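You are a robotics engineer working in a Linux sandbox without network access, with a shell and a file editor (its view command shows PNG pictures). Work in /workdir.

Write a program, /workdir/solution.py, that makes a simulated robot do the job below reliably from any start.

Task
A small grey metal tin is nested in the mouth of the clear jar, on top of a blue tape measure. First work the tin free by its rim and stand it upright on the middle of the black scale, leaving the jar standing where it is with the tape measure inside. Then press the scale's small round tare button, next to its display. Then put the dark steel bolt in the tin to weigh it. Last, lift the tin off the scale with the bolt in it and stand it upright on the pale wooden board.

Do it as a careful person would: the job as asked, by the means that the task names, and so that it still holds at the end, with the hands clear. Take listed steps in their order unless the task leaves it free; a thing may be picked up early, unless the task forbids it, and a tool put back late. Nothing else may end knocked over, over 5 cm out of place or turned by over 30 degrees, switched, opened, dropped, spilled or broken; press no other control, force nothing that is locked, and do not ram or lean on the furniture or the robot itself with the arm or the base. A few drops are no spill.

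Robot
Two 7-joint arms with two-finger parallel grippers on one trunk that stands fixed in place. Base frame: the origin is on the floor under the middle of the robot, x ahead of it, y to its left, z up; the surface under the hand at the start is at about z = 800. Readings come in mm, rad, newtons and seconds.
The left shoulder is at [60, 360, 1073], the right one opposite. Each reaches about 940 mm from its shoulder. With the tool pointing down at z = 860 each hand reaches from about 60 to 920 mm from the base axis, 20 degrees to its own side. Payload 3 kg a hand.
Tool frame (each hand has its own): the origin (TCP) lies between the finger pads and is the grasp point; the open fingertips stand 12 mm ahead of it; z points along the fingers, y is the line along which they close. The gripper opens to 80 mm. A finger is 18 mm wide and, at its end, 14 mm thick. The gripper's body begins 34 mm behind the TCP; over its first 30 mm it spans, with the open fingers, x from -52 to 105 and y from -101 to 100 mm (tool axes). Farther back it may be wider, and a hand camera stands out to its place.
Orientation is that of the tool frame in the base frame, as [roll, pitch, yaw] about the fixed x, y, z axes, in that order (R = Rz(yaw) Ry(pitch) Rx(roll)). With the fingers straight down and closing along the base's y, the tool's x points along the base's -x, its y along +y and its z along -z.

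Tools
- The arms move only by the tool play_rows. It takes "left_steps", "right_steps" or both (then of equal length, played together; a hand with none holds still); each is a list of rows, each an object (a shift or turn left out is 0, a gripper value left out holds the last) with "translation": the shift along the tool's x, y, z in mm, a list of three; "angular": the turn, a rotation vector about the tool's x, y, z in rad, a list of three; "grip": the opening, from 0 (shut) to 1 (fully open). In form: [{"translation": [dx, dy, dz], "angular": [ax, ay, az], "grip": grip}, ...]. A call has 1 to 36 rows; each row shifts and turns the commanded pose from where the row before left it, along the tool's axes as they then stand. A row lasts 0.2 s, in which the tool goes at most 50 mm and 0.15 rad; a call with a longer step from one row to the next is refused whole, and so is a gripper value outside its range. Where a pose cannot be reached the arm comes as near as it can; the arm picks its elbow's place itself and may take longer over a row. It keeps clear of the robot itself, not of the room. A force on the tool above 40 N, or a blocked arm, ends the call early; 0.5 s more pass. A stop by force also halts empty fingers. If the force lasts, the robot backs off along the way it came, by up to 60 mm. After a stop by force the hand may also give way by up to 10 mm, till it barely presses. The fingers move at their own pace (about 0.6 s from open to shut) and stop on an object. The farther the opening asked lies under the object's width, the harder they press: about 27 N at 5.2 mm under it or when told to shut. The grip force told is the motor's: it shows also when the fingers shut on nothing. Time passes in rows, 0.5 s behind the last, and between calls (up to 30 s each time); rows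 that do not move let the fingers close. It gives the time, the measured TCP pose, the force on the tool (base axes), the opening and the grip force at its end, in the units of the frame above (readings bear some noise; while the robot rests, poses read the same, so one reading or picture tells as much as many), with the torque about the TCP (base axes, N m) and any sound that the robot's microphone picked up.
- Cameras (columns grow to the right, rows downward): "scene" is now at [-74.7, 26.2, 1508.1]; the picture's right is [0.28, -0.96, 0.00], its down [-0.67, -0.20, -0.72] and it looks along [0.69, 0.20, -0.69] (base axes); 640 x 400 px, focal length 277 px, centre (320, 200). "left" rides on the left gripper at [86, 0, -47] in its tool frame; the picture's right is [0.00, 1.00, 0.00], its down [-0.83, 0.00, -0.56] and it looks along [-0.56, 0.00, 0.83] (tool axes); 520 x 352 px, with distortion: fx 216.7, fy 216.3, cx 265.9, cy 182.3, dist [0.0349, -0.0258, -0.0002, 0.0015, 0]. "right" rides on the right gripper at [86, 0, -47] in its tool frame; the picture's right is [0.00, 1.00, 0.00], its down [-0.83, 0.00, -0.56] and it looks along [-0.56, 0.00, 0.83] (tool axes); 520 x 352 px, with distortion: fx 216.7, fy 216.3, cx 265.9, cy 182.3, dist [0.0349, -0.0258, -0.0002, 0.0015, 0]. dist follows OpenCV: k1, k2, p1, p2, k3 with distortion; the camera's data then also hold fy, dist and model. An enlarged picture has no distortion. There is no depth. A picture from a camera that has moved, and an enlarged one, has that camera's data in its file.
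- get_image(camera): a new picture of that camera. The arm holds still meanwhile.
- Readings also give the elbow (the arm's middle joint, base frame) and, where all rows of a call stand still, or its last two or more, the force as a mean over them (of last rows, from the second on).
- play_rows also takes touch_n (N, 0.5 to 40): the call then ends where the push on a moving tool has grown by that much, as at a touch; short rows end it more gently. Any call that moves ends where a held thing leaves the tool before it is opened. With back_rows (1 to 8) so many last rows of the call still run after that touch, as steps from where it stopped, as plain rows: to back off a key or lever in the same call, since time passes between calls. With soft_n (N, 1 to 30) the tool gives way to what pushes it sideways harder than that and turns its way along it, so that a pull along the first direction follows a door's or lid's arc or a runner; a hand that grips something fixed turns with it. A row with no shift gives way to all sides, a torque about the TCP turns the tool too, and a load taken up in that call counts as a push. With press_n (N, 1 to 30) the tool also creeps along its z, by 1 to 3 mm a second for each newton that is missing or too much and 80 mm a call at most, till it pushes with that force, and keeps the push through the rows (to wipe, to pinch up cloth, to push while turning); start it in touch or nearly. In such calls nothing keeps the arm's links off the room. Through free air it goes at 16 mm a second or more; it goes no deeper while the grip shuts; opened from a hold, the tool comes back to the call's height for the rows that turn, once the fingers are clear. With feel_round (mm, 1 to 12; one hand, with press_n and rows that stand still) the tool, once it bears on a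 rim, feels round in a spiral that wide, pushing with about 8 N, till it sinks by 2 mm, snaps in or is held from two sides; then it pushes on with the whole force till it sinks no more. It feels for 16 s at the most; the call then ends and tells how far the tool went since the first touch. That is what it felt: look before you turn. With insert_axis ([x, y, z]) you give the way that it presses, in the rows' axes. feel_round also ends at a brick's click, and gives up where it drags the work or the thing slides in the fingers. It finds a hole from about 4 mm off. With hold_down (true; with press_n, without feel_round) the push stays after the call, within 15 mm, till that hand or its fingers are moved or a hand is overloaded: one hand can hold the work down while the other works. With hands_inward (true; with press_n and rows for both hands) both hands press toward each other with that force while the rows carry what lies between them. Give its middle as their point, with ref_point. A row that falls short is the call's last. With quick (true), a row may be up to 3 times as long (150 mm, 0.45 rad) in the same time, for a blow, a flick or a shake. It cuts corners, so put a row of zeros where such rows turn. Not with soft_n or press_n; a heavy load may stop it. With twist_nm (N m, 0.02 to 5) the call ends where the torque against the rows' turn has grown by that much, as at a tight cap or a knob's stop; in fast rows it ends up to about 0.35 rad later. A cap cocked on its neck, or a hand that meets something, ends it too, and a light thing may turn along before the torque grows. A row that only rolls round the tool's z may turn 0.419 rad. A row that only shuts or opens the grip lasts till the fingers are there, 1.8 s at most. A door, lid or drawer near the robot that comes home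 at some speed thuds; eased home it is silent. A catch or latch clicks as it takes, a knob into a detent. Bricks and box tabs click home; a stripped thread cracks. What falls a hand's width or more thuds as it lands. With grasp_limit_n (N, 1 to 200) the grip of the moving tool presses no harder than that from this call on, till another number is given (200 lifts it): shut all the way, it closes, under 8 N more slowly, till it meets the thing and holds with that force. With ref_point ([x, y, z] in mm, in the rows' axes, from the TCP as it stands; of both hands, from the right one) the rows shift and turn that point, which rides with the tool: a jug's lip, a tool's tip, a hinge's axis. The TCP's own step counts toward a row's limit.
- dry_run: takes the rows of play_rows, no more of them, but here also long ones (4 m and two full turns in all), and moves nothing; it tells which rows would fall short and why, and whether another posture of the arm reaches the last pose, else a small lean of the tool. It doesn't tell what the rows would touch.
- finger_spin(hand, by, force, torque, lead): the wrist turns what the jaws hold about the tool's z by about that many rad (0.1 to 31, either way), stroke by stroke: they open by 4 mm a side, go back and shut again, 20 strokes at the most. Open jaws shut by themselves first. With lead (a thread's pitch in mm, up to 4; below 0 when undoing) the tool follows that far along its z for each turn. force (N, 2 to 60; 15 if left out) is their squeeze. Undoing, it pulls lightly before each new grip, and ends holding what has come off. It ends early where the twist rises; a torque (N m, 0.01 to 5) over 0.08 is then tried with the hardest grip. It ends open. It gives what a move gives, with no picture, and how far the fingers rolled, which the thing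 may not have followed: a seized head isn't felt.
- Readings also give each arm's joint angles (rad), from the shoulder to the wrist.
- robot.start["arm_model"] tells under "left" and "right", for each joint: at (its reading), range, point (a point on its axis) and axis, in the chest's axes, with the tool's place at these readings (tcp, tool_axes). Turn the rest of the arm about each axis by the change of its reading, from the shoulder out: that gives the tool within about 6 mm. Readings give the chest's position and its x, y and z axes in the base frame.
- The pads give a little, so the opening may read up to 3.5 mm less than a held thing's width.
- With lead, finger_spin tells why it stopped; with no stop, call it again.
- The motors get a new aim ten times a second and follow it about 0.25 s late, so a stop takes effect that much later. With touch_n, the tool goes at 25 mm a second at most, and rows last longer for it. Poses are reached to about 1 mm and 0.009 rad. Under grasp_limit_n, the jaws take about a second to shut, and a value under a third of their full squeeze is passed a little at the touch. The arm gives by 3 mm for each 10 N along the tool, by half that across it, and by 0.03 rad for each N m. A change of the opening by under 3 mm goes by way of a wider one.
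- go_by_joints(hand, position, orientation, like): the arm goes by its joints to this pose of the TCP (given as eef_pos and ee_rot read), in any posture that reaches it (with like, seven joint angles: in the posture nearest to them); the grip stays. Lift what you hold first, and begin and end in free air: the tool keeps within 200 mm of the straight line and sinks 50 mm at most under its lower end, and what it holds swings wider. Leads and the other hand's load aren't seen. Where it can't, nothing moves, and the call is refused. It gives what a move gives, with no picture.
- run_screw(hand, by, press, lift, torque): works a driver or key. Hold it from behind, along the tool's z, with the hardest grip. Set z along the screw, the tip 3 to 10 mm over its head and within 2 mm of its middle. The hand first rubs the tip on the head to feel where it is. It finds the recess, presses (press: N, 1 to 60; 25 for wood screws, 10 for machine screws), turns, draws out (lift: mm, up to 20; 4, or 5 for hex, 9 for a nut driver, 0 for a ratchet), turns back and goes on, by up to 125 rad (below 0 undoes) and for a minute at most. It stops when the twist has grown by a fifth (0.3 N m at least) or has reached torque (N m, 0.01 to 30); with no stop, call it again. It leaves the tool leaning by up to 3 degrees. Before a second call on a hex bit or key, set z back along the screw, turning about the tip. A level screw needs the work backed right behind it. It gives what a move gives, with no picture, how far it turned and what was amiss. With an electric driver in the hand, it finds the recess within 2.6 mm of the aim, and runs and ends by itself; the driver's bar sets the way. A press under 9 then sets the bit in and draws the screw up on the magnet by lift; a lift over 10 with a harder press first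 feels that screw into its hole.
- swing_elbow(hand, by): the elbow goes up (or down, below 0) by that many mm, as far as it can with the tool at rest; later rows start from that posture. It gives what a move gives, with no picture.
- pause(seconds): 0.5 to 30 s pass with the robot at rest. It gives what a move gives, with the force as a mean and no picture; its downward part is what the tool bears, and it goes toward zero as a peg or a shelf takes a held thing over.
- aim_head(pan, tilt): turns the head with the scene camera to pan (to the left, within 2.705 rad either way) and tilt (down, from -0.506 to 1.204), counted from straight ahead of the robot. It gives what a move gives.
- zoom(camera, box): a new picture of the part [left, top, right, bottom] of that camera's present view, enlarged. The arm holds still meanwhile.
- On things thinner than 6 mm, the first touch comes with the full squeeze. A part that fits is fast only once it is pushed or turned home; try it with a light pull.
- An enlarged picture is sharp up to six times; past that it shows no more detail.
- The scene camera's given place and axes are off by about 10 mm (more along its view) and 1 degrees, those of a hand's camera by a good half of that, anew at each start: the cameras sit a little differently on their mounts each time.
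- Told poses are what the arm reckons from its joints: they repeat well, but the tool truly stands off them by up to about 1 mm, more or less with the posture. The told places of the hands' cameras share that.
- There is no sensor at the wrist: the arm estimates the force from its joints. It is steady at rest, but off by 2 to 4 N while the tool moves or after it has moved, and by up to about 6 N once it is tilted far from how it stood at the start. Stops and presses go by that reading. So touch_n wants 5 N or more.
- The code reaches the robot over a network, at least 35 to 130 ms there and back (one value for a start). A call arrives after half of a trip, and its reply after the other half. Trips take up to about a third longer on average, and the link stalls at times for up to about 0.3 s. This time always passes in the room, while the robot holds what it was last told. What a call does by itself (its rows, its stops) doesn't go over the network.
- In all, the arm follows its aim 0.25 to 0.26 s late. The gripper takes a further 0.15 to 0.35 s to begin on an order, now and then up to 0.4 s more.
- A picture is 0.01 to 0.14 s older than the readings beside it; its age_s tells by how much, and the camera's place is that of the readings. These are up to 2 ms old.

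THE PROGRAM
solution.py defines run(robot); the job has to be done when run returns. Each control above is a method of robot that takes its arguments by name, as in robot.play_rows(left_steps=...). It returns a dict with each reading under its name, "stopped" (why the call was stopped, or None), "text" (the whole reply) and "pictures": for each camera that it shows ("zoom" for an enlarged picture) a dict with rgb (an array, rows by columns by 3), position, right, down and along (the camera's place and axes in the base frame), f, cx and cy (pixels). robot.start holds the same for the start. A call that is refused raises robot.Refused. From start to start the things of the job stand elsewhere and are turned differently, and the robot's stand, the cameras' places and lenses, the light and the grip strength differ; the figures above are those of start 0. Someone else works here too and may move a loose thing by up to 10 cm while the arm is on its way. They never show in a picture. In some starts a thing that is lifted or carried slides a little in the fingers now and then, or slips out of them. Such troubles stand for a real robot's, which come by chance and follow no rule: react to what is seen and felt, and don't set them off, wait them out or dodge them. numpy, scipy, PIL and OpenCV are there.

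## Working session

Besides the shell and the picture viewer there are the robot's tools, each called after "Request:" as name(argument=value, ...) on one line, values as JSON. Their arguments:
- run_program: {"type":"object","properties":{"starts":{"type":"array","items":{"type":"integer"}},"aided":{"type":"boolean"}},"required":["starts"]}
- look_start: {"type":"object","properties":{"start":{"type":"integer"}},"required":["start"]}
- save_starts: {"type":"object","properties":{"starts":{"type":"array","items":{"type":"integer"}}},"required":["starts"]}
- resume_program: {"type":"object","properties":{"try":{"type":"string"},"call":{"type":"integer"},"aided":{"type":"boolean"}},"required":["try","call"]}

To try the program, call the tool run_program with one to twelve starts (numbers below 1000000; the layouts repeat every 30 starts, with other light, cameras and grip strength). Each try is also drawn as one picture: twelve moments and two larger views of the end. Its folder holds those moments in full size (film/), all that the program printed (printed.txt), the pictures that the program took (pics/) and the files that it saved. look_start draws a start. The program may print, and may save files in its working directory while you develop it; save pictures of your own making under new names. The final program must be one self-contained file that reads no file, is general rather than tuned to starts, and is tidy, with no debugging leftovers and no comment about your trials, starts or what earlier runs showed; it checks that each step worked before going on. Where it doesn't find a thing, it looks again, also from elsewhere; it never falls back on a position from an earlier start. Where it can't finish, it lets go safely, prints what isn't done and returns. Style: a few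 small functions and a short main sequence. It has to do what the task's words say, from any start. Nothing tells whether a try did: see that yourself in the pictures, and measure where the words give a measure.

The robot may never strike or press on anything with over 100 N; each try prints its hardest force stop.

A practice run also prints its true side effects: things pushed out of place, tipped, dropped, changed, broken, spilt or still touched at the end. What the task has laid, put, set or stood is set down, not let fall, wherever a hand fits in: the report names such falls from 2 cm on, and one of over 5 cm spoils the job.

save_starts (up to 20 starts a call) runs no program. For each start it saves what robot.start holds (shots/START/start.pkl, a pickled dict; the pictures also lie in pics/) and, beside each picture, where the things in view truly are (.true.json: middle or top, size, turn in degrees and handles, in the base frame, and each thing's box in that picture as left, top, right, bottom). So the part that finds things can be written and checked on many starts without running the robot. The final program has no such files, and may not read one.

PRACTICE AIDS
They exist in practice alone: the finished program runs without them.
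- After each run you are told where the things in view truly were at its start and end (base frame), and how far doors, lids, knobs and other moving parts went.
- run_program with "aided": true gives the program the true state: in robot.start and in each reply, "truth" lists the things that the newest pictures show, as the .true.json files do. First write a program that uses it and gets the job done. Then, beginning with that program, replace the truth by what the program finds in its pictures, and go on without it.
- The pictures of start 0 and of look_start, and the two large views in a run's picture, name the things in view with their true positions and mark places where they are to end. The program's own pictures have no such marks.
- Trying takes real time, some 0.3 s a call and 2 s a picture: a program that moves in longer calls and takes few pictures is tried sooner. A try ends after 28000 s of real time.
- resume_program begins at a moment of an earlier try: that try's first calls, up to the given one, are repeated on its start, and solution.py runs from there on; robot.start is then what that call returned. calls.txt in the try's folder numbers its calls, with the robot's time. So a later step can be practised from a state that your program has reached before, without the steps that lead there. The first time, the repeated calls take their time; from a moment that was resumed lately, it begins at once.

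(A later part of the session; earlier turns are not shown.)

Request:
run_program(starts=[13,14,15,16,17,18,19,20,21,22,23,25])

```text
start 13: the program ran to its end; ended at 208 s after 109 calls; force stops 0; side effects: none; picture: runs/011_start13/film.png
truly, at the start (base frame, mm): small tin middle [809.0, -126.0, 906.0], turned -90.0 degrees; kitchen scale pan top [668.0, 160.0, 818.0], turned -90.0 degrees; kitchen scale tare button middle [564.0, 105.0, 819.0], slid to -0.0 (shut 0.0, open 2.0); bolt middle [899.0, 153.0, 806.0], turned -156.0 degrees; cage base board middle [596.0, -233.0, 807.0], turned -78.0 degrees; bottle cap middle [889.0, -331.0, 995.0], turned -70.0 degrees; brush jar middle [810.0, -130.0, 860.0], turned -90.0 degrees; tape measure middle [810.0, -130.0, 837.0], turned -90.0 degrees; water bottle middle [889.0, -331.0, 899.0], turned -70.0 degrees; kitchen scale middle [650.0, 160.0, 809.0], turned -90.0 degrees
truly, at the end (base frame, mm): small tin middle [600.0, -233.0, 850.0], turned -103.0 degrees; kitchen scale pan top [668.0, 160.0, 818.0], turned -90.0 degrees; kitchen scale tare button middle [564.0, 105.0, 819.0], slid to -0.0 (shut 0.0, open 2.0); bolt middle [603.0, -225.0, 825.0], turned -85.0 degrees; cage base board middle [596.0, -233.0, 807.0], turned -78.0 degrees; bottle cap middle [889.0, -331.0, 995.0], turned -70.0 degrees; kitchen scale middle [650.0, 160.0, 809.0], turned -90.0 degrees
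truly, parts that move: kitchen scale tare button slides from 0 (shut) to 2 (open) mm: -0 at the start, -0 to 1.5 on the way, -0 at the end; long-nose pliers handle turns from 0 (shut) to 30 (open) degrees: 0 at the start, 0 to 0 on the way, 0 at the end; row of wire tips turns from 0 (shut) to 120 (open) degrees: -0 at the start, -0 to -0 on the way, -0 at the end; row of wire ends turns from 0 (shut) to 100 (open) degrees: -0 at the start, -0 to -0 on the way, -0 at the end; row of wire tips turns from 0 (shut) to 120 (open) degrees: -0 at the start, -0 to -0 on the way, -0 at the end; row of wire tips turns from 0 (shut) to 120 (open) degrees: -0 at the start, -0 to -0 on the way, -0 at the end; row of wire ends turns from 0 (shut) to 100 (open) degrees: 0 at the start, 0 to 0 on the way, 0 at the end; row of wire tips turns from 0 (shut) to 120 (open) degrees: -0 at the start, -0 to -0 on the way, -0 at the end
Done.
time 207.6 calls 109 views 29

start 14: the program ran to its end; ended at 203 s after 108 calls; force stops 0; side effects: none; picture: runs/011_start14/film.png
truly, at the start (base frame, mm): small tin middle [759.0, -126.0, 906.0], turned -90.0 degrees; kitchen scale pan top [618.0, 160.0, 818.0], turned -90.0 degrees; kitchen scale tare button middle [514.0, 105.0, 819.0], slid to -0.0 (shut 0.0, open 2.0); bolt middle [827.0, 122.0, 806.0], turned -20.0 degrees; cage base board middle [575.0, -150.0, 807.0], turned 86.0 degrees; kitchen scale middle [600.0, 160.0, 809.0], turned -90.0 degrees; bottle cap middle [839.0, -331.0, 995.0], turned -70.0 degrees
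truly, at the end (base frame, mm): small tin middle [577.0, -153.0, 850.0], turned -92.0 degrees; kitchen scale pan top [618.0, 160.0, 818.0], turned -90.0 degrees; kitchen scale tare button middle [514.0, 105.0, 819.0], slid to -0.0 (shut 0.0, open 2.0); bolt middle [570.0, -155.0, 825.0], turned -57.0 degrees; cage base board middle [575.0, -150.0, 807.0], turned 86.0 degrees; bottle cap middle [839.0, -331.0, 995.0], turned -70.0 degrees; kitchen scale middle [600.0, 160.0, 809.0], turned -90.0 degrees; water bottle middle [839.0, -331.0, 899.0], turned -70.0 degrees
truly, parts that move: kitchen scale tare button slides from 0 (shut) to 2 (open) mm: -0 at the start, -0 to 1.6 on the way, -0 at the end; row of wire tips turns from 0 (shut) to 120 (open) degrees: -0 at the start, -0 to -0 on the way, -0 at the end; row of wire ends turns from 0 (shut) to 100 (open) degrees: -0 at the start, -0 to -0 on the way, -0 at the end; long-nose pliers handle turns from 0 (shut) to 30 (open) degrees: 0 at the start, 0 to 0 on the way, 0 at the end; row of wire tips turns from 0 (shut) to 120 (open) degrees: -0 at the start, -0 to -0 on the way, -0 at the end; row of wire ends turns from 0 (shut) to 100 (open) degrees: -0 at the start, -0 to -0 on the way, -0 at the end; row of wire tips turns from 0 (shut) to 120 (open) degrees: -0 at the start, -0 to -0 on the way, -0 at the end; row of wire ends turns from 0 (shut) to 100 (open) degrees: 0 at the start, 0 to 0 on the way, 0 at the end
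Done.
time 203.3 calls 108 views 29

start 15: the program ran to its end; ended at 202 s after 107 calls; force stops 0; side effects: none; picture: runs/011_start15/film.png
truly, at the start (base frame, mm): small tin middle [760.0, -126.0, 906.0], turned -90.0 degrees; kitchen scale pan top [618.0, 160.0, 818.0], turned -90.0 degrees; kitchen scale tare button middle [514.0, 105.0, 819.0], slid to -0.0 (shut 0.0, open 2.0); bolt middle [720.0, 36.0, 806.0], turned -86.0 degrees; cage base board middle [573.0, -183.0, 807.0], turned -104.0 degrees; bottle cap middle [839.0, -331.0, 995.0], turned -70.0 degrees; kitchen scale middle [600.0, 160.0, 809.0], turned -90.0 degrees; water bottle middle [839.0, -331.0, 899.0], turned -70.0 degrees
truly, at the end (base frame, mm): small tin middle [577.0, -186.0, 850.0], turned -99.0 degrees; kitchen scale pan top [618.0, 160.0, 818.0], turned -90.0 degrees; kitchen scale tare button middle [514.0, 105.0, 819.0], slid to -0.0 (shut 0.0, open 2.0); bolt middle [570.0, -189.0, 825.0], turned -57.0 degrees; cage base board middle [573.0, -183.0, 807.0], turned -104.0 degrees; bottle cap middle [839.0, -331.0, 995.0], turned -70.0 degrees; kitchen scale middle [600.0, 160.0, 809.0], turned -90.0 degrees; water bottle middle [839.0, -331.0, 899.0], turned -70.0 degrees
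truly, parts that move: kitchen scale tare button slides from 0 (shut) to 2 (open) mm: -0 at the start, -0 to 1.5 on the way, -0 at the end; row of wire tips turns from 0 (shut) to 120 (open) degrees: -0 at the start, -0 to -0 on the way, -0 at the end; row of wire ends turns from 0 (shut) to 100 (open) degrees: -0 at the start, -0 to -0 on the way, -0 at the end; long-nose pliers handle turns from 0 (shut) to 30 (open) degrees: 0 at the start, 0 to 0 on the way, 0 at the end; row of wire tips turns from 0 (shut) to 120 (open) degrees: -0 at the start, -0 to -0 on the way, -0 at the end; row of wire ends turns from 0 (shut) to 100 (open) degrees: -0 at the start, -0 to -0 on the way, -0 at the end; row of wire tips turns from 0 (shut) to 120 (open) degrees: -0 at the start, -0 to -0 on the way, -0 at the end; row of wire ends turns from 0 (shut) to 100 (open) degrees: 0 at the start, 0 to 0 on the way, 0 at the end
Done.
time 202.2 calls 107 views 29

start 16: the program ran to its end; ended at 208 s after 109 calls; force stops 0; side effects: none; picture: runs/011_start16/film.png
truly, at the start (base frame, mm): small tin middle [759.0, -126.0, 906.0], turned -90.0 degrees; kitchen scale pan top [618.0, 160.0, 818.0], turned -90.0 degrees; kitchen scale tare button middle [514.0, 105.0, 819.0], slid to -0.0 (shut 0.0, open 2.0); bolt middle [772.0, 107.0, 806.0], turned -4.0 degrees; cage base board middle [591.0, -221.0, 807.0], turned -86.0 degrees; kitchen scale middle [600.0, 160.0, 809.0], turned -90.0 degrees; bottle cap middle [839.0, -331.0, 995.0], turned -70.0 degrees
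truly, at the end (base frame, mm): small tin middle [595.0, -222.0, 850.0], turned -102.0 degrees; kitchen scale pan top [618.0, 160.0, 818.0], turned -90.0 degrees; kitchen scale tare button middle [514.0, 105.0, 819.0], slid to -0.0 (shut 0.0, open 2.0); bolt middle [601.0, -218.0, 825.0], turned -84.0 degrees; cage base board middle [591.0, -221.0, 807.0], turned -86.0 degrees; bottle cap middle [839.0, -331.0, 995.0], turned -70.0 degrees; kitchen scale middle [600.0, 160.0, 809.0], turned -90.0 degrees; water bottle middle [839.0, -331.0, 899.0], turned -70.0 degrees
truly, parts that move: kitchen scale tare button slides from 0 (shut) to 2 (open) mm: -0 at the start, -0 to 1.4 on the way, -0 at the end; row of wire tips turns from 0 (shut) to 120 (open) degrees: -0 at the start, -0 to -0 on the way, -0 at the end; row of wire ends turns from 0 (shut) to 100 (open) degrees: -0 at the start, -0 to -0 on the way, -0 at the end; long-nose pliers handle turns from 0 (shut) to 30 (open) degrees: 0 at the start, 0 to 0 on the way, 0 at the end; row of wire tips turns from 0 (shut) to 120 (open) degrees: -0 at the start, -0 to -0 on the way, -0 at the end; row of wire ends turns from 0 (shut) to 100 (open) degrees: -0 at the start, -0 to -0 on the way, -0 at the end; row of wire tips turns from 0 (shut) to 120 (open) degrees: -0 at the start, -0 to -0 on the way, -0 at the end; row of wire tips turns from 0 (shut) to 120 (open) degrees: -0 at the start, -0 to -0 on the way, -0 at the end
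Done.
time 208.1 calls 109 views 29

start 17: the program ran to its end; ended at 210 s after 109 calls; force stops 0; side effects: none; picture: runs/011_start17/film.png
truly, at the start (base frame, mm): small tin middle [809.0, -126.0, 906.0], turned -90.0 degrees; kitchen scale pan top [668.0, 160.0, 818.0], turned -90.0 degrees; kitchen scale tare button middle [564.0, 105.0, 819.0], slid to -0.0 (shut 0.0, open 2.0); bolt middle [862.0, 200.0, 806.0], turned 31.0 degrees; cage base board middle [620.0, -185.0, 807.0], turned -117.0 degrees; kitchen scale middle [650.0, 160.0, 809.0], turned -90.0 degrees; bottle cap middle [889.0, -331.0, 995.0], turned -70.0 degrees; brush jar middle [810.0, -130.0, 860.0], turned -90.0 degrees
truly, at the end (base frame, mm): small tin middle [622.0, -186.0, 850.0], turned -98.0 degrees; kitchen scale pan top [668.0, 160.0, 818.0], turned -90.0 degrees; kitchen scale tare button middle [564.0, 105.0, 819.0], slid to -0.0 (shut 0.0, open 2.0); bolt middle [628.0, -183.0, 825.0], turned 110.0 degrees; cage base board middle [620.0, -185.0, 807.0], turned -117.0 degrees; bottle cap middle [889.0, -331.0, 995.0], turned -70.0 degrees; kitchen scale middle [650.0, 160.0, 809.0], turned -90.0 degrees
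truly, parts that move: kitchen scale tare button slides from 0 (shut) to 2 (open) mm: -0 at the start, -0 to 1.5 on the way, -0 at the end; long-nose pliers handle turns from 0 (shut) to 30 (open) degrees: 0 at the start, 0 to 0 on the way, 0 at the end; row of wire tips turns from 0 (shut) to 120 (open) degrees: -0 at the start, -0 to -0 on the way, -0 at the end; row of wire tips turns from 0 (shut) to 120 (open) degrees: -0 at the start, -0 to -0 on the way, -0 at the end; row of wire ends turns from 0 (shut) to 100 (open) degrees: 0 at the start, 0 to 0 on the way, 0 at the end; row of wire tips turns from 0 (shut) to 120 (open) degrees: -0 at the start, -0 to -0 on the way, -0 at the end; row of wire tips turns from 0 (shut) to 120 (open) degrees: -0 at the start, -0 to -0 on the way, -0 at the end
Done.
time 209.6 calls 109 views 29

start 18: the program ran to its end; ended at 204 s after 108 calls; force stops 0; side effects: none; picture: runs/011_start18/film.png
truly, at the start (base frame, mm): small tin middle [809.0, -76.0, 906.0], turned -90.0 degrees; kitchen scale pan top [668.0, 210.0, 818.0], turned -90.0 degrees; kitchen scale tare button middle [564.0, 155.0, 819.0], slid to -0.0 (shut 0.0, open 2.0); bolt middle [911.0, 229.0, 806.0], turned -11.0 degrees; cage base board middle [619.0, -192.0, 807.0], turned -128.0 degrees; bottle cap middle [889.0, -281.0, 995.0], turned -70.0 degrees; brush jar middle [810.0, -80.0, 860.0], turned -90.0 degrees; tape measure middle [810.0, -80.0, 837.0], turned -90.0 degrees; water bottle middle [889.0, -281.0, 899.0], turned -70.0 degrees; kitchen scale middle [650.0, 210.0, 809.0], turned -90.0 degrees
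truly, at the end (base frame, mm): small tin middle [623.0, -192.0, 850.0], turned -107.0 degrees; kitchen scale pan top [668.0, 210.0, 818.0], turned -90.0 degrees; kitchen scale tare button middle [564.0, 155.0, 819.0], slid to -0.0 (shut 0.0, open 2.0); bolt middle [628.0, -188.0, 825.0], turned -73.0 degrees; cage base board middle [619.0, -192.0, 807.0], turned -128.0 degrees; kitchen scale middle [650.0, 210.0, 809.0], turned -90.0 degrees; bottle cap middle [889.0, -281.0, 995.0], turned -70.0 degrees
truly, parts that move: kitchen scale tare button slides from 0 (shut) to 2 (open) mm: -0 at the start, -0 to 1.5 on the way, -0 at the end; long-nose pliers handle turns from 0 (shut) to 30 (open) degrees: 0 at the start, 0 to 0 on the way, 0 at the end
Done.
time 204.0 calls 108 views 29

start 19: the program ran to its end; ended at 192 s after 95 calls; force stops 0; side effects: none; picture: runs/011_start19/film.png
truly, at the start (base frame, mm): small tin middle [859.0, -126.0, 906.0], turned -90.0 degrees; kitchen scale pan top [718.0, 160.0, 818.0], turned -90.0 degrees; kitchen scale tare button middle [614.0, 105.0, 819.0], slid to -0.0 (shut 0.0, open 2.0); bolt middle [856.0, 76.0, 806.0], turned -85.0 degrees; cage base board middle [711.0, -290.0, 807.0], turned 83.0 degrees
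truly, at the end (base frame, mm): small tin middle [715.0, -290.0, 850.0], turned -101.0 degrees; kitchen scale pan top [718.0, 160.0, 818.0], turned -90.0 degrees; kitchen scale tare button middle [614.0, 105.0, 819.0], slid to -0.0 (shut 0.0, open 2.0); bolt middle [712.0, -287.0, 825.0], turned -68.0 degrees; cage base board middle [711.0, -290.0, 807.0], turned 83.0 degrees
truly, parts that move: kitchen scale tare button slides from 0 (shut) to 2 (open) mm: -0 at the start, -0 to 1.6 on the way, -0 at the end; long-nose pliers handle turns from 0 (shut) to 30 (open) degrees: 0 at the start, 0 to 0 on the way, 0 at the end
Done.
time 191.9 calls 95 views 27

start 20: the program ran to its end; ended at 214 s after 109 calls; force stops 0; side effects: none; picture: runs/011_start20/film.png
truly, at the start (base frame, mm): small tin middle [759.0, -176.0, 906.0], turned -90.0 degrees; kitchen scale pan top [618.0, 110.0, 818.0], turned -90.0 degrees; kitchen scale tare button middle [514.0, 55.0, 819.0], slid to -0.0 (shut 0.0, open 2.0); bolt middle [805.0, 88.0, 806.0], turned -166.0 degrees; cage base board middle [564.0, -194.0, 807.0], turned 83.0 degrees; bottle cap middle [839.0, -381.0, 995.0], turned -70.0 degrees
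truly, at the end (base frame, mm): small tin middle [567.0, -195.0, 850.0], turned -96.0 degrees; kitchen scale pan top [618.0, 110.0, 818.0], turned -90.0 degrees; kitchen scale tare button middle [514.0, 55.0, 819.0], slid to -0.0 (shut 0.0, open 2.0); bolt middle [571.0, -199.0, 825.0], turned -48.0 degrees; cage base board middle [564.0, -194.0, 807.0], turned 83.0 degrees; bottle cap middle [839.0, -381.0, 995.0], turned -70.0 degrees; water bottle middle [839.0, -381.0, 899.0], turned -70.0 degrees
truly, parts that move: kitchen scale tare button slides from 0 (shut) to 2 (open) mm: -0 at the start, -0 to 1.6 on the way, -0 at the end; long-nose pliers handle turns from 0 (shut) to 30 (open) degrees: 0 at the start, 0 to 0 on the way, 0 at the end; row of wire tips turns from 0 (shut) to 120 (open) degrees: -0 at the start, -0 to -0 on the way, -0 at the end; row of wire ends turns from 0 (shut) to 100 (open) degrees: -0 at the start, -0 to -0 on the way, -0 at the end; row of wire tips turns from 0 (shut) to 120 (open) degrees: -0 at the start, -0 to -0 on the way, -0 at the end; row of wire tips turns from 0 (shut) to 120 (open) degrees: -0 at the start, -0 to -0 on the way, -0 at the end
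Done.
time 214.2 calls 109 views 29

start 21: the program ran to its end; ended at 261 s after 145 calls; force stops 0; side effects: none; picture: runs/011_start21/film.png
truly, at the start (base frame, mm): small tin middle [809.0, -76.0, 906.0], turned -90.0 degrees; kitchen scale pan top [668.0, 210.0, 818.0], turned -90.0 degrees; kitchen scale tare button middle [564.0, 155.0, 819.0], slid to -0.0 (shut 0.0, open 2.0); bolt middle [809.0, 246.0, 806.0], turned 35.0 degrees; cage base board middle [616.0, -110.0, 807.0], turned -58.0 degrees; kitchen scale middle [650.0, 210.0, 809.0], turned -90.0 degrees
truly, at the end (base frame, mm): small tin middle [620.0, -112.0, 850.0], turned -93.0 degrees; kitchen scale pan top [668.0, 210.0, 818.0], turned -90.0 degrees; kitchen scale tare button middle [564.0, 155.0, 819.0], slid to -0.0 (shut 0.0, open 2.0); bolt middle [619.0, -111.0, 825.0], turned -62.0 degrees; cage base board middle [616.0, -110.0, 807.0], turned -58.0 degrees; kitchen scale middle [650.0, 210.0, 809.0], turned -90.0 degrees
truly, parts that move: kitchen scale tare button slides from 0 (shut) to 2 (open) mm: -0 at the start, -0 to 1.4 on the way, -0 at the end; long-nose pliers handle turns from 0 (shut) to 30 (open) degrees: 0 at the start, 0 to 0 on the way, 0 at the end
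Done.
time 260.5 calls 145 views 33

start 22: the program ran to its end; ended at 209 s after 109 calls; force stops 0; side effects: none; picture: runs/011_start22/film.png
truly, at the start (base frame, mm): small tin middle [759.0, -126.0, 906.0], turned -90.0 degrees; kitchen scale pan top [618.0, 160.0, 818.0], turned -90.0 degrees; kitchen scale tare button middle [514.0, 105.0, 819.0], slid to -0.0 (shut 0.0, open 2.0); bolt middle [796.0, 143.0, 806.0], turned 166.0 degrees; cage base board middle [579.0, -274.0, 807.0], turned 1.0 degrees; bottle cap middle [839.0, -331.0, 995.0], turned -70.0 degrees; brush jar middle [760.0, -130.0, 860.0], turned -90.0 degrees; tape measure middle [760.0, -130.0, 837.0], turned -90.0 degrees; water bottle middle [839.0, -331.0, 899.0], turned -70.0 degrees; kitchen scale middle [600.0, 160.0, 809.0], turned -90.0 degrees; wire frame middle [867.0, -330.0, 812.0], turned -92.0 degrees; wire frame middle [873.0, -322.0, 814.0], turned -84.0 degrees; wire frame middle [863.0, -331.0, 808.0], turned -92.0 degrees; wire frame middle [871.0, -328.0, 810.0], turned -84.0 degrees; wire frame middle [868.0, -332.0, 805.0], turned -91.0 degrees; wire frame middle [863.0, -327.0, 801.0], turned -91.0 degrees
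truly, at the end (base frame, mm): small tin middle [580.0, -274.0, 850.0], turned -112.0 degrees; kitchen scale pan top [618.0, 160.0, 818.0], turned -90.0 degrees; kitchen scale tare button middle [514.0, 105.0, 819.0], slid to -0.0 (shut 0.0, open 2.0); bolt middle [579.0, -280.0, 825.0], turned 100.0 degrees; cage base board middle [579.0, -274.0, 807.0], turned 1.0 degrees; bottle cap middle [839.0, -331.0, 995.0], turned -70.0 degrees; kitchen scale middle [600.0, 160.0, 809.0], turned -90.0 degrees; water bottle middle [839.0, -331.0, 899.0], turned -70.0 degrees
truly, parts that move: kitchen scale tare button slides from 0 (shut) to 2 (open) mm: -0 at the start, -0 to 1.5 on the way, -0 at the end; row of wire tips turns from 0 (shut) to 120 (open) degrees: -0 at the start, -0 to -0 on the way, -0 at the end; row of wire ends turns from 0 (shut) to 100 (open) degrees: -0 at the start, -0 to -0 on the way, -0 at the end; long-nose pliers handle turns from 0 (shut) to 30 (open) degrees: 0 at the start, 0 to 0 on the way, 0 at the end; row of wire tips turns from 0 (shut) to 120 (open) degrees: -0 at the start, -0 to -0 on the way, -0 at the end; row of wire ends turns from 0 (shut) to 100 (open) degrees: -0 at the start, -0 to -0 on the way, -0 at the end; row of wire tips turns from 0 (shut) to 120 (open) degrees: -0 at the start, -0 to -0 on the way, -0 at the end; row of wire ends turns from 0 (shut) to 100 (open) degrees: 0 at the start, 0 to 0 on the way, 0 at the end
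Done.
time 208.8 calls 109 views 29

start 23: the program ran to its end; ended at 204 s after 110 calls; force stops 0; side effects: none; picture: runs/011_start23/film.png
truly, at the start (base frame, mm): small tin middle [809.0, -176.0, 906.0], turned -90.0 degrees; kitchen scale pan top [668.0, 110.0, 818.0], turned -90.0 degrees; kitchen scale tare button middle [564.0, 55.0, 819.0], slid to -0.0 (shut 0.0, open 2.0); bolt middle [849.0, 9.0, 806.0], turned 153.0 degrees; cage base board middle [604.0, -178.0, 807.0], turned 100.0 degrees; bottle cap middle [889.0, -381.0, 995.0], turned -70.0 degrees; kitchen scale middle [650.0, 110.0, 809.0], turned -90.0 degrees; water bottle middle [889.0, -381.0, 899.0], turned -70.0 degrees
truly, at the end (base frame, mm): small tin middle [608.0, -181.0, 850.0], turned -96.0 degrees; kitchen scale pan top [668.0, 110.0, 818.0], turned -90.0 degrees; kitchen scale tare button middle [564.0, 55.0, 819.0], slid to -0.0 (shut 0.0, open 2.0); bolt middle [602.0, -184.0, 825.0], turned 113.0 degrees; cage base board middle [604.0, -178.0, 807.0], turned 100.0 degrees; bottle cap middle [889.0, -381.0, 995.0], turned -70.0 degrees
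truly, parts that move: kitchen scale tare button slides from 0 (shut) to 2 (open) mm: -0 at the start, -0 to 1.5 on the way, -0 at the end; long-nose pliers handle turns from 0 (shut) to 30 (open) degrees: 0 at the start, 0 to 0 on the way, 0 at the end; row of wire tips turns from 0 (shut) to 120 (open) degrees: -0 at the start, -0 to -0 on the way, -0 at the end; row of wire ends turns from 0 (shut) to 100 (open) degrees: -0 at the start, -0 to -0 on the way, -0 at the end; row of wire tips turns from 0 (shut) to 120 (open) degrees: -0 at the start, -0 to -0 on the way, -0 at the end
Done.
time 204.4 calls 110 views 29

start 25: the program ran to its end; ended at 36 s after 16 calls; force stops 0; side effects: none; picture: runs/011_start25/film.png
truly, at the start (base frame, mm): small tin middle [759.0, -126.0, 906.0], turned -90.0 degrees; kitchen scale pan top [618.0, 160.0, 818.0], turned -90.0 degrees; kitchen scale tare button middle [514.0, 105.0, 819.0], slid to -0.0 (shut 0.0, open 2.0); bolt middle [751.0, -19.0, 806.0], turned -136.0 degrees; cage base board middle [535.0, -116.0, 807.0], turned -84.0 degrees; kitchen scale middle [600.0, 160.0, 809.0], turned -90.0 degrees; bottle cap middle [839.0, -331.0, 995.0], turned -70.0 degrees; brush jar middle [760.0, -130.0, 860.0], turned -90.0 degrees; tape measure middle [760.0, -130.0, 837.0], turned -90.0 degrees; water bottle middle [839.0, -331.0, 899.0], turned -70.0 degrees
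truly, at the end (base frame, mm): small tin middle [759.0, -126.0, 906.0], turned -90.0 degrees; kitchen scale pan top [618.0, 160.0, 818.0], turned -90.0 degrees; kitchen scale tare button middle [514.0, 105.0, 819.0], slid to -0.0 (shut 0.0, open 2.0); bolt middle [751.0, -19.0, 806.0], turned -136.0 degrees; cage base board middle [535.0, -116.0, 807.0], turned -84.0 degrees; bottle cap middle [839.0, -331.0, 995.0], turned -70.0 degrees; kitchen scale middle [600.0, 160.0, 809.0], turned -90.0 degrees; water bottle middle [839.0, -331.0, 899.0], turned -70.0 degrees
truly, parts that move: kitchen scale tare button slides from 0 (shut) to 2 (open) mm: -0 at the start, -0 to -0 on the way, -0 at the end; row of wire tips turns from 0 (shut) to 120 (open) degrees: -0 at the start, -0 to -0 on the way, -0 at the end; row of wire ends turns from 0 (shut) to 100 (open) degrees: -0 at the start, -0 to -0 on the way, -0 at the end; long-nose pliers handle turns from 0 (shut) to 30 (open) degrees: 0 at the start, 0 to 0 on the way, 0 at the end; row of wire tips turns from 0 (shut) to 120 (open) degrees: -0 at the start, -0 to -0 on the way, -0 at the end; row of wire ends turns from 0 (shut) to 100 (open) degrees: -0 at the start, -0 to -0 on the way, -0 at the end; row of wire tips turns from 0 (shut) to 120 (open) degrees: -0 at the start, -0 to -0 on the way, -0 at the end; row of wire ends turns from 0 (shut) to 100 (open) degrees: 0 at the start, 0 to 0 on the way, 0 at the end
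Not done: picking up the bolt, standing the tin on the scale, taring the scale, weighing the bolt in the tin, standing the tin on the board (there is no clear way to the bolt).
time 35.6 calls 16 views 10
```

```bash
cd /workdir; tail -12 runs/011_start25/log.txt | cut -c1-200; echo; sed -n '/take_bolt/,/see_scale/p' runs/011_start21/log.txt | cut -c1-160; grep -h -E "SOUND|REFUSED|dry" runs/011_start*/log.txt | cut -c1-200 | head -20; grep -c "" runs/011_start*/log.txt
```

```text
  10   20.4 > take_bolt 
  10   20.4   > calibrate left
  12   24.9     . l 19  [ 720.4  281.7 1066.3] R(h -90, lean 20) w 80.0 F [-1.  0. -1.] 
  14   29.6     . l 20  [ 719.4  124.6 1112.9] R(h -200, lean 34) w 80.0 F [-1.  2.  1.] 
  15   29.6     = fit_mount (View#7, View#8, View#9)  -> [4.61, -0.72, 0.15, 0.34, -0.12, 0.27] [0.4s]
  15   29.6   < calibrate  -> (View#7, View#8, View#9) 
  15   29.6   = free_spot View#8 [618.7 439.3 800. ] -> [626.7 391.3 800. ] [0.0s]
  15   29.6   > fetch_bolt  <itertools.chain object at 0x7fda3b4f2d70>
  15   29.6     = find_bolt  View#9 -> Spot([751.6 -19.6 805. ], 312.0, 0.78) [0.6s]
  15   29.6 > withdraw 
  15   29.6   > park left
  16   35.6     . l 22  [ 480.7  420.5 1119.5] R(h -90, lean 0) w 80.0 F [ 0.  0. -1.] 

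  10   21.1 > take_bolt 
  10   21.1   > calibrate left
  12   25.7     . l 19  [ 720.2  282.  1066.6] R(h -90, lean 20) w 79.9 F [ 0. -1.  3.] 
  14   30.4     . l 20  [ 718.3  124.3 1112.4] R(h -200, lean 34) w 79.9 F [1. 0. 1.] 
  15   30.4     = fit_mount (View#7, View#8, View#9)  -> [0.48, 4.03, -6.76, -0.01, -0.6, 0.57] [0.3s]
  15   30.4   < calibrate  -> (View#7, View#8, View#9) 
  15   30.4   = free_spot View#8 [645.3 506.  800. ] -> [645.3 450.  800. ] [0.0s]
  15   30.4   > fetch_bolt  <itertools.chain object at 0x7ff6735bb760>
  15   30.4     = find_bolt  View#9 -> Spot([809.8 248.6 805. ], 124.0, 0.79) [0.7s]
  16   30.4     = choose left 'the bolt' [46] 40  -> ([811.1 250.  813.6], R(h -132, lean 25)) [0.0s]
  16   30.4     = plan_bolt  Spot([809.8 248.6 805. ], 124.0, 0.79) -> ([811.1 250.  813.6], R(h -132, lean 25)) [0.0s]
  17   36.2     . l 17  [811.6 250.3 923.8] R(h -132, lean 25) w 60.1 F [-0. -2.  2.] 
  18   36.2     = find_bolt  View#10 -> Spot([809.2 245.6 805. ], 126.0, 0.86) [0.2s]
  19   36.2     = choose left 'the bolt' [46] 40  -> ([810.5 247.  813.6], R(h -133, lean 25)) [0.0s]
  19   36.2     = plan_bolt  Spot([809.2 245.6 805. ], 126.0, 0.86) -> ([810.5 247.  813.6], R(h -133, lean 25)) [0.0s]
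  19   36.2     > pinch_bolt  [810.5 247.  813.6] R(h -133, lean 25) np.False_
  20   38.0       . l 1  [811.6 250.3 924. ] R(h -132, lean 25) w 56.0 F [ 0. -1.  2.] 
  21   39.9       . l 6  [810.4 246.9 838.6] R(h -133, lean 25) w 56.0 F [-0. -2.  0.] 
  22   44.0       . l 19 {'touch_n': 5} [810.2 246.5 815.1] R(h -133, lean 25) w 56.0 F [ 0. -1.  3.] STOP row 18 (left hand): touch; the commanded pose now lie
  22   44.0       = feel left [810.5 247.  808.6] 5 814.6 -> True [0.0s]
  23   44.9       . l 1  [810.3 246.9 817.2] R(h -133, lean 25) w 56.0 F [-1. -0.  1.] 
  24   46.6       . l 1  [810.3 247.  817.1] R(h -133, lean 25) w 49.6 F [-1. -1.  1.] 
  25   48.2       . l 1  [810.3 247.  817.1] R(h -133, lean 25) w 71.5 F [-1. -1.  2.] 
  26   50.4       . l 8  [810.8 248.1 923.3] R(h -133, lean 25) w 71.5 F [-1. -2.  2.] 
  26   50.4     < pinch_bolt  -> False 
  27   50.4     = choose left 'the bolt' [46] 40  -> ([810.5 247.  813.6], R(h -133, lean 25)) [0.0s]
  27   50.4     = plan_bolt  Spot([809.2 245.6 805. ], 126.0, 0.86) -> ([810.5 247.  813.6], R(h -133, lean 25)) [0.0s]
  28   52.1     . l 3  [810.6 246.4 923.4] R(h -132, lean 25) w 60.5 F [-0. -1.  2.] 
  29   52.1     = find_bolt  View#11 -> Spot([809.8 245.  805. ], 126.0, 0.86) [0.2s]
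  30   52.1     = choose left 'the bolt' [46] 40  -> ([811.1 246.4 813.6], R(h -133, lean 25)) [0.0s]
  30   52.1     = plan_bolt  Spot([809.8 245.  805. ], 126.0, 0.86) -> ([811.1 246.4 813.6], R(h -133, lean 25)) [0.0s]
  30   52.1     > pinch_bolt  [811.1 246.4 813.6] R(h -133, lean 25) np.False_
  31   53.8       . l 1  [810.6 246.4 923.4] R(h -132, lean 25) w 56.6 F [-1. -0.  2.] 
  32   55.8       . l 6  [810.7 246.1 838.9] R(h -133, lean 25) w 56.6 F [-2. -0.  2.] 
  33   59.8       . l 19 {'touch_n': 5} [811.7 246.3 815.2] R(h -133, lean 25) w 56.6 F [-1. -0.  4.] STOP row 17 (left hand): touch; the commanded pose now lie
  33   59.8       = feel left [811.1 246.4 808.6] 5 814.6 -> True [0.0s]
  34   60.6       . l 1  [810.8 247.5 817.1] R(h -133, lean 25) w 56.6 F [-0. -2.  2.] 
  35   62.1       . l 1  [810.8 247.5 817. ] R(h -133, lean 25) w 49.6 F [-0. -1.  2.] 
  36   63.5       . l 1  [810.8 247.5 817.1] R(h -133, lean 25) w 71.5 F [-1. -1.  2.] 
  37   65.7       . l 8  [810.7 245.5 924. ] R(h -132, lean 25) w 71.5 F [ 1. -1.  1.] 
  37   65.7     < pinch_bolt  -> False 
  38   65.7     = choose left 'the bolt' [46] 40  -> ([811.1 246.4 813.6], R(h -133, lean 25)) [0.0s]
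  38   65.7     = plan_bolt  Spot([809.8 245.  805. ], 126.0, 0.86) -> ([811.1 246.4 813.6], R(h -133, lean 25)) [0.0s]
  39   67.3     . l 3  [811.6 246.5 922.7] R(h -133, lean 25) w 59.5 F [-0. -2.  2.] 
  40   67.3     = find_bolt  View#12 -> Spot([810.4 245.  805. ], 128.0, 0.86) [0.2s]
  41   67.3     = choose left 'the bolt' [46] 40  -> ([811.6 246.5 813.6], R(h -129, lean 25)) [0.0s]
  41   67.3     = plan_bolt  Spot([810.4 245.  805. ], 128.0, 0.86) -> ([811.6 246.5 813.6], R(h -129, lean 25)) [0.0s]
  41   67.3     > pinch_bolt  [811.6 246.5 813.6] R(h -129, lean 25) np.False_
  42   69.0       . l 1  [811.6 246.4 922.7] R(h -133, lean 25) w 55.4 F [-1. -1.  2.] 
  43   70.8       . l 6  [811.8 246.7 838.3] R(h -128, lean 25) w 55.4 F [-0. -0.  2.] 
  44   75.0       . l 19 {'touch_n': 5} [811.4 245.7 815.1] R(h -129, lean 25) w 55.6 F [-1.  1.  3.] STOP row 18 (left hand): touch; the commanded pose now lie
  44   75.0       = feel left [811.6 246.5 808.6] 5 814.6 -> True [0.0s]
  45   75.8       . l 1  [811.4 246.8 817.1] R(h -129, lean 25) w 55.4 F [-2. -0.  2.] 
  46   77.4       . l 1  [811.4 246.7 817. ] R(h -129, lean 25) w 14.7 F [-1. -0.  2.] 
  47   78.7       . l 1  [811.4 246.6 817. ] R(h -129, lean 25) w 36.7 F [-1. -1.  1.] 
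  48   80.9       . l 8  [810.9 246.8 923.1] R(h -129, lean 25) w 36.7 F [-0. -3.  3.] 
  48   80.9     < pinch_bolt  -> False 
  49   80.9     = choose left 'the bolt' [46] 40  -> ([811.6 246.5 813.6], R(h -129, lean 25)) [0.0s]
  49   80.9     = plan_bolt  Spot([810.4 245.  805. ], 128.0, 0.86) -> ([811.6 246.5 813.6], R(h -129, lean 25)) [0.0s]
  50   82.6     . l 3  [811.9 245.9 924. ] R(h -129, lean 25) w 59.6 F [-1. -2.  1.] 
  51   82.6     = find_bolt  View#13 -> Spot([809.8 221.6 805. ], 88.0, 0.86) [0.2s]
  52   82.6     = choose left 'the bolt' [46] 40  -> ([811.1 223.1 813.6], R(h -130, lean 25)) [0.0s]
  52   82.6     = plan_bolt  Spot([809.8 221.6 805. ], 88.0, 0.86) -> ([811.1 223.1 813.6], R(h -130, lean 25)) [0.0s]
  53   84.2     . l 3  [811.  222.7 923.4] R(h -130, lean 25) w 59.6 F [ 0. -1.  3.] 
  54   84.2     = find_bolt  View#14 -> Spot([809.8 222.2 805. ], 90.0, 0.85) [0.2s]
  55   84.2     = choose left 'the bolt' [46] 40  -> ([811.1 223.7 813.6], R(h -130, lean 25)) [0.0s]
  55   84.2     = plan_bolt  Spot([809.8 222.2 805. ], 90.0, 0.85) -> ([811.1 223.7 813.6], R(h -130, lean 25)) [0.0s]
  55   84.2     > pinch_bolt  [811.1 223.7 813.6] R(h -130, lean 25) np.False_
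  56   86.0       . l 1  [811.1 223.1 923.4] R(h -130, lean 25) w 55.7 F [-2. -1.  3.] 
  57   87.8       . l 6  [811.3 224.1 838.6] R(h -130, lean 25) w 55.7 F [-0. -0.  1.] 
  58   92.1       . l 19 {'touch_n': 5} [811.1 223.2 815. ] R(h -130, lean 25) w 55.7 F [-1.  0.  4.] STOP row 18 (left hand): touch; the commanded pose now lie
  58   92.1       = feel left [811.1 223.7 808.6] 5 814.6 -> True [0.0s]
  59   92.9       . l 1  [810.9 223.2 817.2] R(h -131, lean 25) w 55.7 F [-2. -1.  1.] 
  60   94.5       . l 1  [810.9 223.2 817.3] R(h -131, lean 25) w 6.4 F [ 0. -0.  2.] 
  61   95.9       . l 1  [810.8 223.2 816.8] R(h -131, lean 25) w 28.6 F [ 0. -2.  2.] 
  62   98.1       . l 8  [810.5 223.4 923.7] R(h -130, lean 25) w 28.6 F [ 0. -2.  2.] 
  62   98.1     < pinch_bolt  -> False 
  63   98.1     = choose left 'the bolt' [46] 40  -> ([811.1 223.7 813.6], R(h -130, lean 25)) [0.0s]
  63   98.1     = plan_bolt  Spot([809.8 222.2 805. ], 90.0, 0.85) -> ([811.1 223.7 813.6], R(h -130, lean 25)) [0.0s]
  64  100.0     . l 3  [811.3 224.  923.7] R(h -130, lean 25) w 59.5 F [-1. -1.  2.] 
  65  100.0     = find_bolt  View#15 -> Spot([809.8 221.  805. ], 48.0, 0.83) [0.2s]
  66  100.0     = choose left 'the bolt' [48] 40  -> ([805.7 216.5 813.6], R(h -132, lean 25)) [0.0s]
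  66  100.0     = plan_bolt  Spot([809.8 221.  805. ], 48.0, 0.83) -> ([805.7 216.5 813.6], R(h -132, lean 25)) [0.0s]
  67  101.8     . l 3  [805.9 216.8 923.7] R(h -132, lean 25) w 59.5 F [-2. -2.  1.] 
  68  101.8     = find_bolt  View#16 -> Spot([810.4 221.6 805. ], 48.0, 0.84) [0.2s]
  69  101.8     = choose left 'the bolt' [48] 40  -> ([806.3 217.1 813.6], R(h -132, lean 25)) [0.0s]
  69  101.8     = plan_bolt  Spot([810.4 221.6 805. ], 48.0, 0.84) -> ([806.3 217.1 813.6], R(h -132, lean 25)) [0.0s]
  69  101.8     > pinch_bolt  [806.3 217.1 813.6] R(h -132, lean 25) np.True_
  70  103.5       . l 1  [805.8 216.9 923.6] R(h -132, lean 25) w 29.5 F [-1. -2.  1.] 
  71  105.3       . l 6  [806.  217.3 838.8] R(h -132, lean 25) w 29.5 F [-0. -1.  3.] 
  72  109.5       . l 19 {'touch_n': 5} [806.  217.4 814.8] R(h -132, lean 25) w 29.5 F [ 1. -2.  2.] STOP row 18 (left hand): touch; the commanded pose now lie
  72  109.5       = feel left [806.3 217.1 808.6] 5 814.6 -> True [0.0s]
  73  110.4       . l 1  [805.9 216.6 816.9] R(h -132, lean 25) w 29.5 F [-0. -1.  2.] 
  74  111.6       . l 1  [806.1 217.4 816.8] R(h -132, lean 25) w 6.6 F [-2. -1.  1.] 
  74  111.6     < pinch_bolt  -> True 
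  74  111.6   > carry_bolt  [645.3 450.  850. ] 15
  76  117.1     . l 19  [645.  449.2 848.4] R(h -101, lean 15) w 6.6 F [ 1. -2.  1.] 
  76  117.1 > move_tin   'scale' [7]
  76  117.1   > see_scale 
  19   33.9     . dry left hand would fall short: row 1 (row 1: the arm is stretched; short by 3.0 mm and 0.0 rad; another posture of the arm 
  16   28.9     . dry left hand would fall short: row 2 (row 2: the arm is stretched; short by 4.0 mm and 0.017 rad; another posture of the ar
runs/011_start13/log.txt:179
runs/011_start14/log.txt:178
runs/011_start15/log.txt:177
runs/011_start16/log.txt:179
runs/011_start17/log.txt:179
runs/011_start18/log.txt:178
runs/011_start19/log.txt:159
runs/011_start20/log.txt:179
runs/011_start21/log.txt:231
runs/011_start22/log.txt:179
runs/011_start23/log.txt:180
runs/011_start25/log.txt:28
```

```bash
cd /workdir; for s in 13 14 15 16 17 18 19 20 21 22 23; do echo "== $s"; grep -E "support|read_zero|find_button|find_scale|find_board|find_bolt" runs/011_start$s/log.txt | sed -E 's/.*(support|read_zero|find_button|find_scale|find_board|find_bolt).*(->|\)) ?(Spot\(\[[^]]*\], [-0-9.]+, )?([^ )]+).*/\1:\4/' | tr '\n' ' '; echo; done; grep -h "support" runs/011_start*/log.txt | cut -c1-150
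```

```text
== 13
find_scale:[0.8s] find_board:[0.7s] find_bolt:[0.7s] find_bolt:[0.2s] find_bolt:[0.2s] find_bolt:[0.2s] find_scale:[0.7s] support:0.60 find_scale:[0.8s] find_button:[0.2s] read_zero:np.True_ read_zero:np.False_ find_board:[0.5s] support:0.72 find_board:[0.5s] 
== 14
find_scale:[0.9s] find_board:[0.7s] find_bolt:[0.7s] find_bolt:[0.2s] find_bolt:[0.2s] find_bolt:[0.2s] find_scale:[0.6s] support:0.59 find_scale:[0.8s] find_button:[0.2s] read_zero:np.True_ read_zero:np.False_ find_board:[0.5s] support:0.74 find_board:[0.5s] 
== 15
find_scale:[1.1s] find_board:[0.8s] find_bolt:[0.6s] find_bolt:[0.2s] find_bolt:[0.2s] find_bolt:[0.2s] find_scale:[0.6s] support:0.61 find_scale:[0.7s] find_button:[0.2s] read_zero:np.True_ read_zero:np.False_ find_board:[0.5s] support:0.73 find_board:[0.4s] 
== 16
find_scale:[1.0s] find_board:[0.8s] find_bolt:[0.7s] find_bolt:[0.2s] find_bolt:[0.2s] find_bolt:[0.2s] find_scale:[0.7s] support:0.59 find_scale:[0.7s] find_button:[0.1s] read_zero:np.True_ read_zero:np.False_ find_board:[0.6s] support:0.74 find_board:[0.6s] 
== 17
find_scale:[1.0s] find_board:[0.7s] find_bolt:[0.7s] find_bolt:[0.2s] find_bolt:[0.2s] find_bolt:[0.2s] find_scale:[0.7s] support:0.61 find_scale:[0.7s] find_button:[0.1s] read_zero:np.True_ read_zero:np.False_ find_board:[0.5s] support:0.71 find_board:[0.6s] 
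== 18
find_scale:[1.0s] find_board:[0.7s] find_bolt:[0.7s] find_bolt:[0.2s] find_bolt:[0.3s] find_bolt:[0.2s] find_scale:[0.7s] support:0.56 find_scale:[0.7s] find_button:[0.1s] read_zero:np.True_ read_zero:np.False_ find_board:[0.6s] support:0.70 find_board:[0.5s] 
== 19
find_scale:[1.1s] find_board:[0.8s] find_bolt:[0.6s] find_bolt:[0.2s] find_scale:[0.8s] support:0.61 find_scale:[0.6s] find_button:[0.2s] read_zero:np.True_ read_zero:np.False_ find_board:[0.6s] support:0.67 find_board:[0.5s] 
== 20
find_scale:[1.0s] find_board:[0.7s] find_bolt:[0.6s] find_bolt:[0.2s] find_bolt:[0.2s] find_bolt:[0.2s] find_scale:[0.7s] support:0.63 find_scale:[0.7s] find_button:[0.1s] read_zero:np.True_ read_zero:np.False_ find_board:[0.5s] support:0.74 find_board:[0.5s] 
== 21
find_scale:[0.9s] find_board:[0.7s] find_bolt:[0.7s] find_bolt:[0.2s] find_bolt:[0.2s] find_bolt:[0.2s] find_bolt:[0.2s] find_bolt:[0.2s] find_bolt:[0.2s] find_bolt:[0.2s] find_scale:[0.8s] support:0.60 find_scale:[0.7s] find_button:[0.2s] read_zero:np.True_ read_zero:np.False_ find_board:[0.5s] support:0.71 find_board:[0.5s] 
== 22
find_scale:[1.1s] find_board:[0.8s] find_bolt:[0.6s] find_bolt:[0.2s] find_bolt:[0.2s] find_bolt:[0.2s] find_scale:[0.6s] support:0.61 find_scale:[0.8s] find_button:[0.2s] read_zero:np.True_ read_zero:np.False_ find_board:[0.5s] support:0.64 find_board:[0.4s] 
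== 23
find_scale:[0.9s] find_board:[0.7s] find_bolt:[0.6s] find_bolt:[0.2s] find_bolt:[0.2s] find_bolt:[0.2s] find_scale:[0.6s] support:0.57 find_scale:[0.8s] find_button:[0.2s] read_zero:np.True_ read_zero:np.False_ find_board:[0.5s] support:0.70 find_board:[0.5s] 
  55   91.6     support Spot([652.  162.7 818. ], 0.0, 0.60) Spot([652.  162.7 818. ], 0.0, 0.60)
 100  188.1     support Spot([ 597.3 -232.   815. ], 102.4, 0.72) Spot([ 597.3 -232.   815. ], 102.4, 0.72)
  55   91.1     support Spot([601.3 158.7 818. ], -0.8, 0.59) Spot([601.3 158.7 818. ], -0.8, 0.59)
 100  184.9     support Spot([ 576.  -150.7  815. ], 85.6, 0.74) Spot([ 576.  -150.7  815. ], 85.6, 0.74)
  55   91.1     support Spot([601.3 161.3 818. ], 0.0, 0.61) Spot([601.3 161.3 818. ], 0.0, 0.61)
  99  183.8     support Spot([ 574.7 -182.7  815. ], 76.0, 0.73) Spot([ 574.7 -182.7  815. ], 76.0, 0.73)
  55   93.6     support Spot([602.7 161.3 818. ], 0.0, 0.59) Spot([602.7 161.3 818. ], 0.0, 0.59)
 100  188.9     support Spot([ 593.3 -218.7  815. ], 94.4, 0.74) Spot([ 593.3 -218.7  815. ], 94.4, 0.74)
  55   92.9     support Spot([652.  161.3 818. ], 0.0, 0.61) Spot([652.  161.3 818. ], 0.0, 0.61)
 100  189.4     support Spot([ 622.7 -182.7  815. ], 64.0, 0.71) Spot([ 622.7 -182.7  815. ], 64.0, 0.71)
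  56   92.8     support Spot([652. 212. 818.], -0.8, 0.56) Spot([652. 212. 818.], -0.8, 0.56)
 100  185.9     support Spot([ 621.3 -190.7  815. ], 52.0, 0.70) Spot([ 621.3 -190.7  815. ], 52.0, 0.70)
  41   76.9     support Spot([700.  161.3 818. ], -0.8, 0.61) Spot([700.  161.3 818. ], -0.8, 0.61)
  86  174.3     support Spot([ 710.7 -289.3  815. ], 83.2, 0.67) Spot([ 710.7 -289.3  815. ], 83.2, 0.67)
  55   96.0     support Spot([601.3 110.7 818. ], 0.0, 0.63) Spot([601.3 110.7 818. ], 0.0, 0.63)
 100  194.1     support Spot([ 565.3 -193.3  815. ], 83.2, 0.74) Spot([ 565.3 -193.3  815. ], 83.2, 0.74)
  91  143.7     support Spot([650.7 213.3 818. ], 0.0, 0.60) Spot([650.7 213.3 818. ], 0.0, 0.60)
 136  240.8     support Spot([ 617.3 -109.3  815. ], 122.4, 0.71) Spot([ 617.3 -109.3  815. ], 122.4, 0.71)
  55   94.3     support Spot([604.  161.3 818. ], 0.0, 0.61) Spot([604.  161.3 818. ], 0.0, 0.61)
 100  190.0     support Spot([ 582.7 -273.3  815. ], 1.6, 0.64) Spot([ 582.7 -273.3  815. ], 1.6, 0.64)
  56   91.6     support Spot([653.3 110.7 818. ], 0.0, 0.57) Spot([653.3 110.7 818. ], 0.0, 0.57)
 101  184.8     support Spot([ 605.3 -178.7  815. ], 100.8, 0.70) Spot([ 605.3 -178.7  815. ], 100.8, 0.70)
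```

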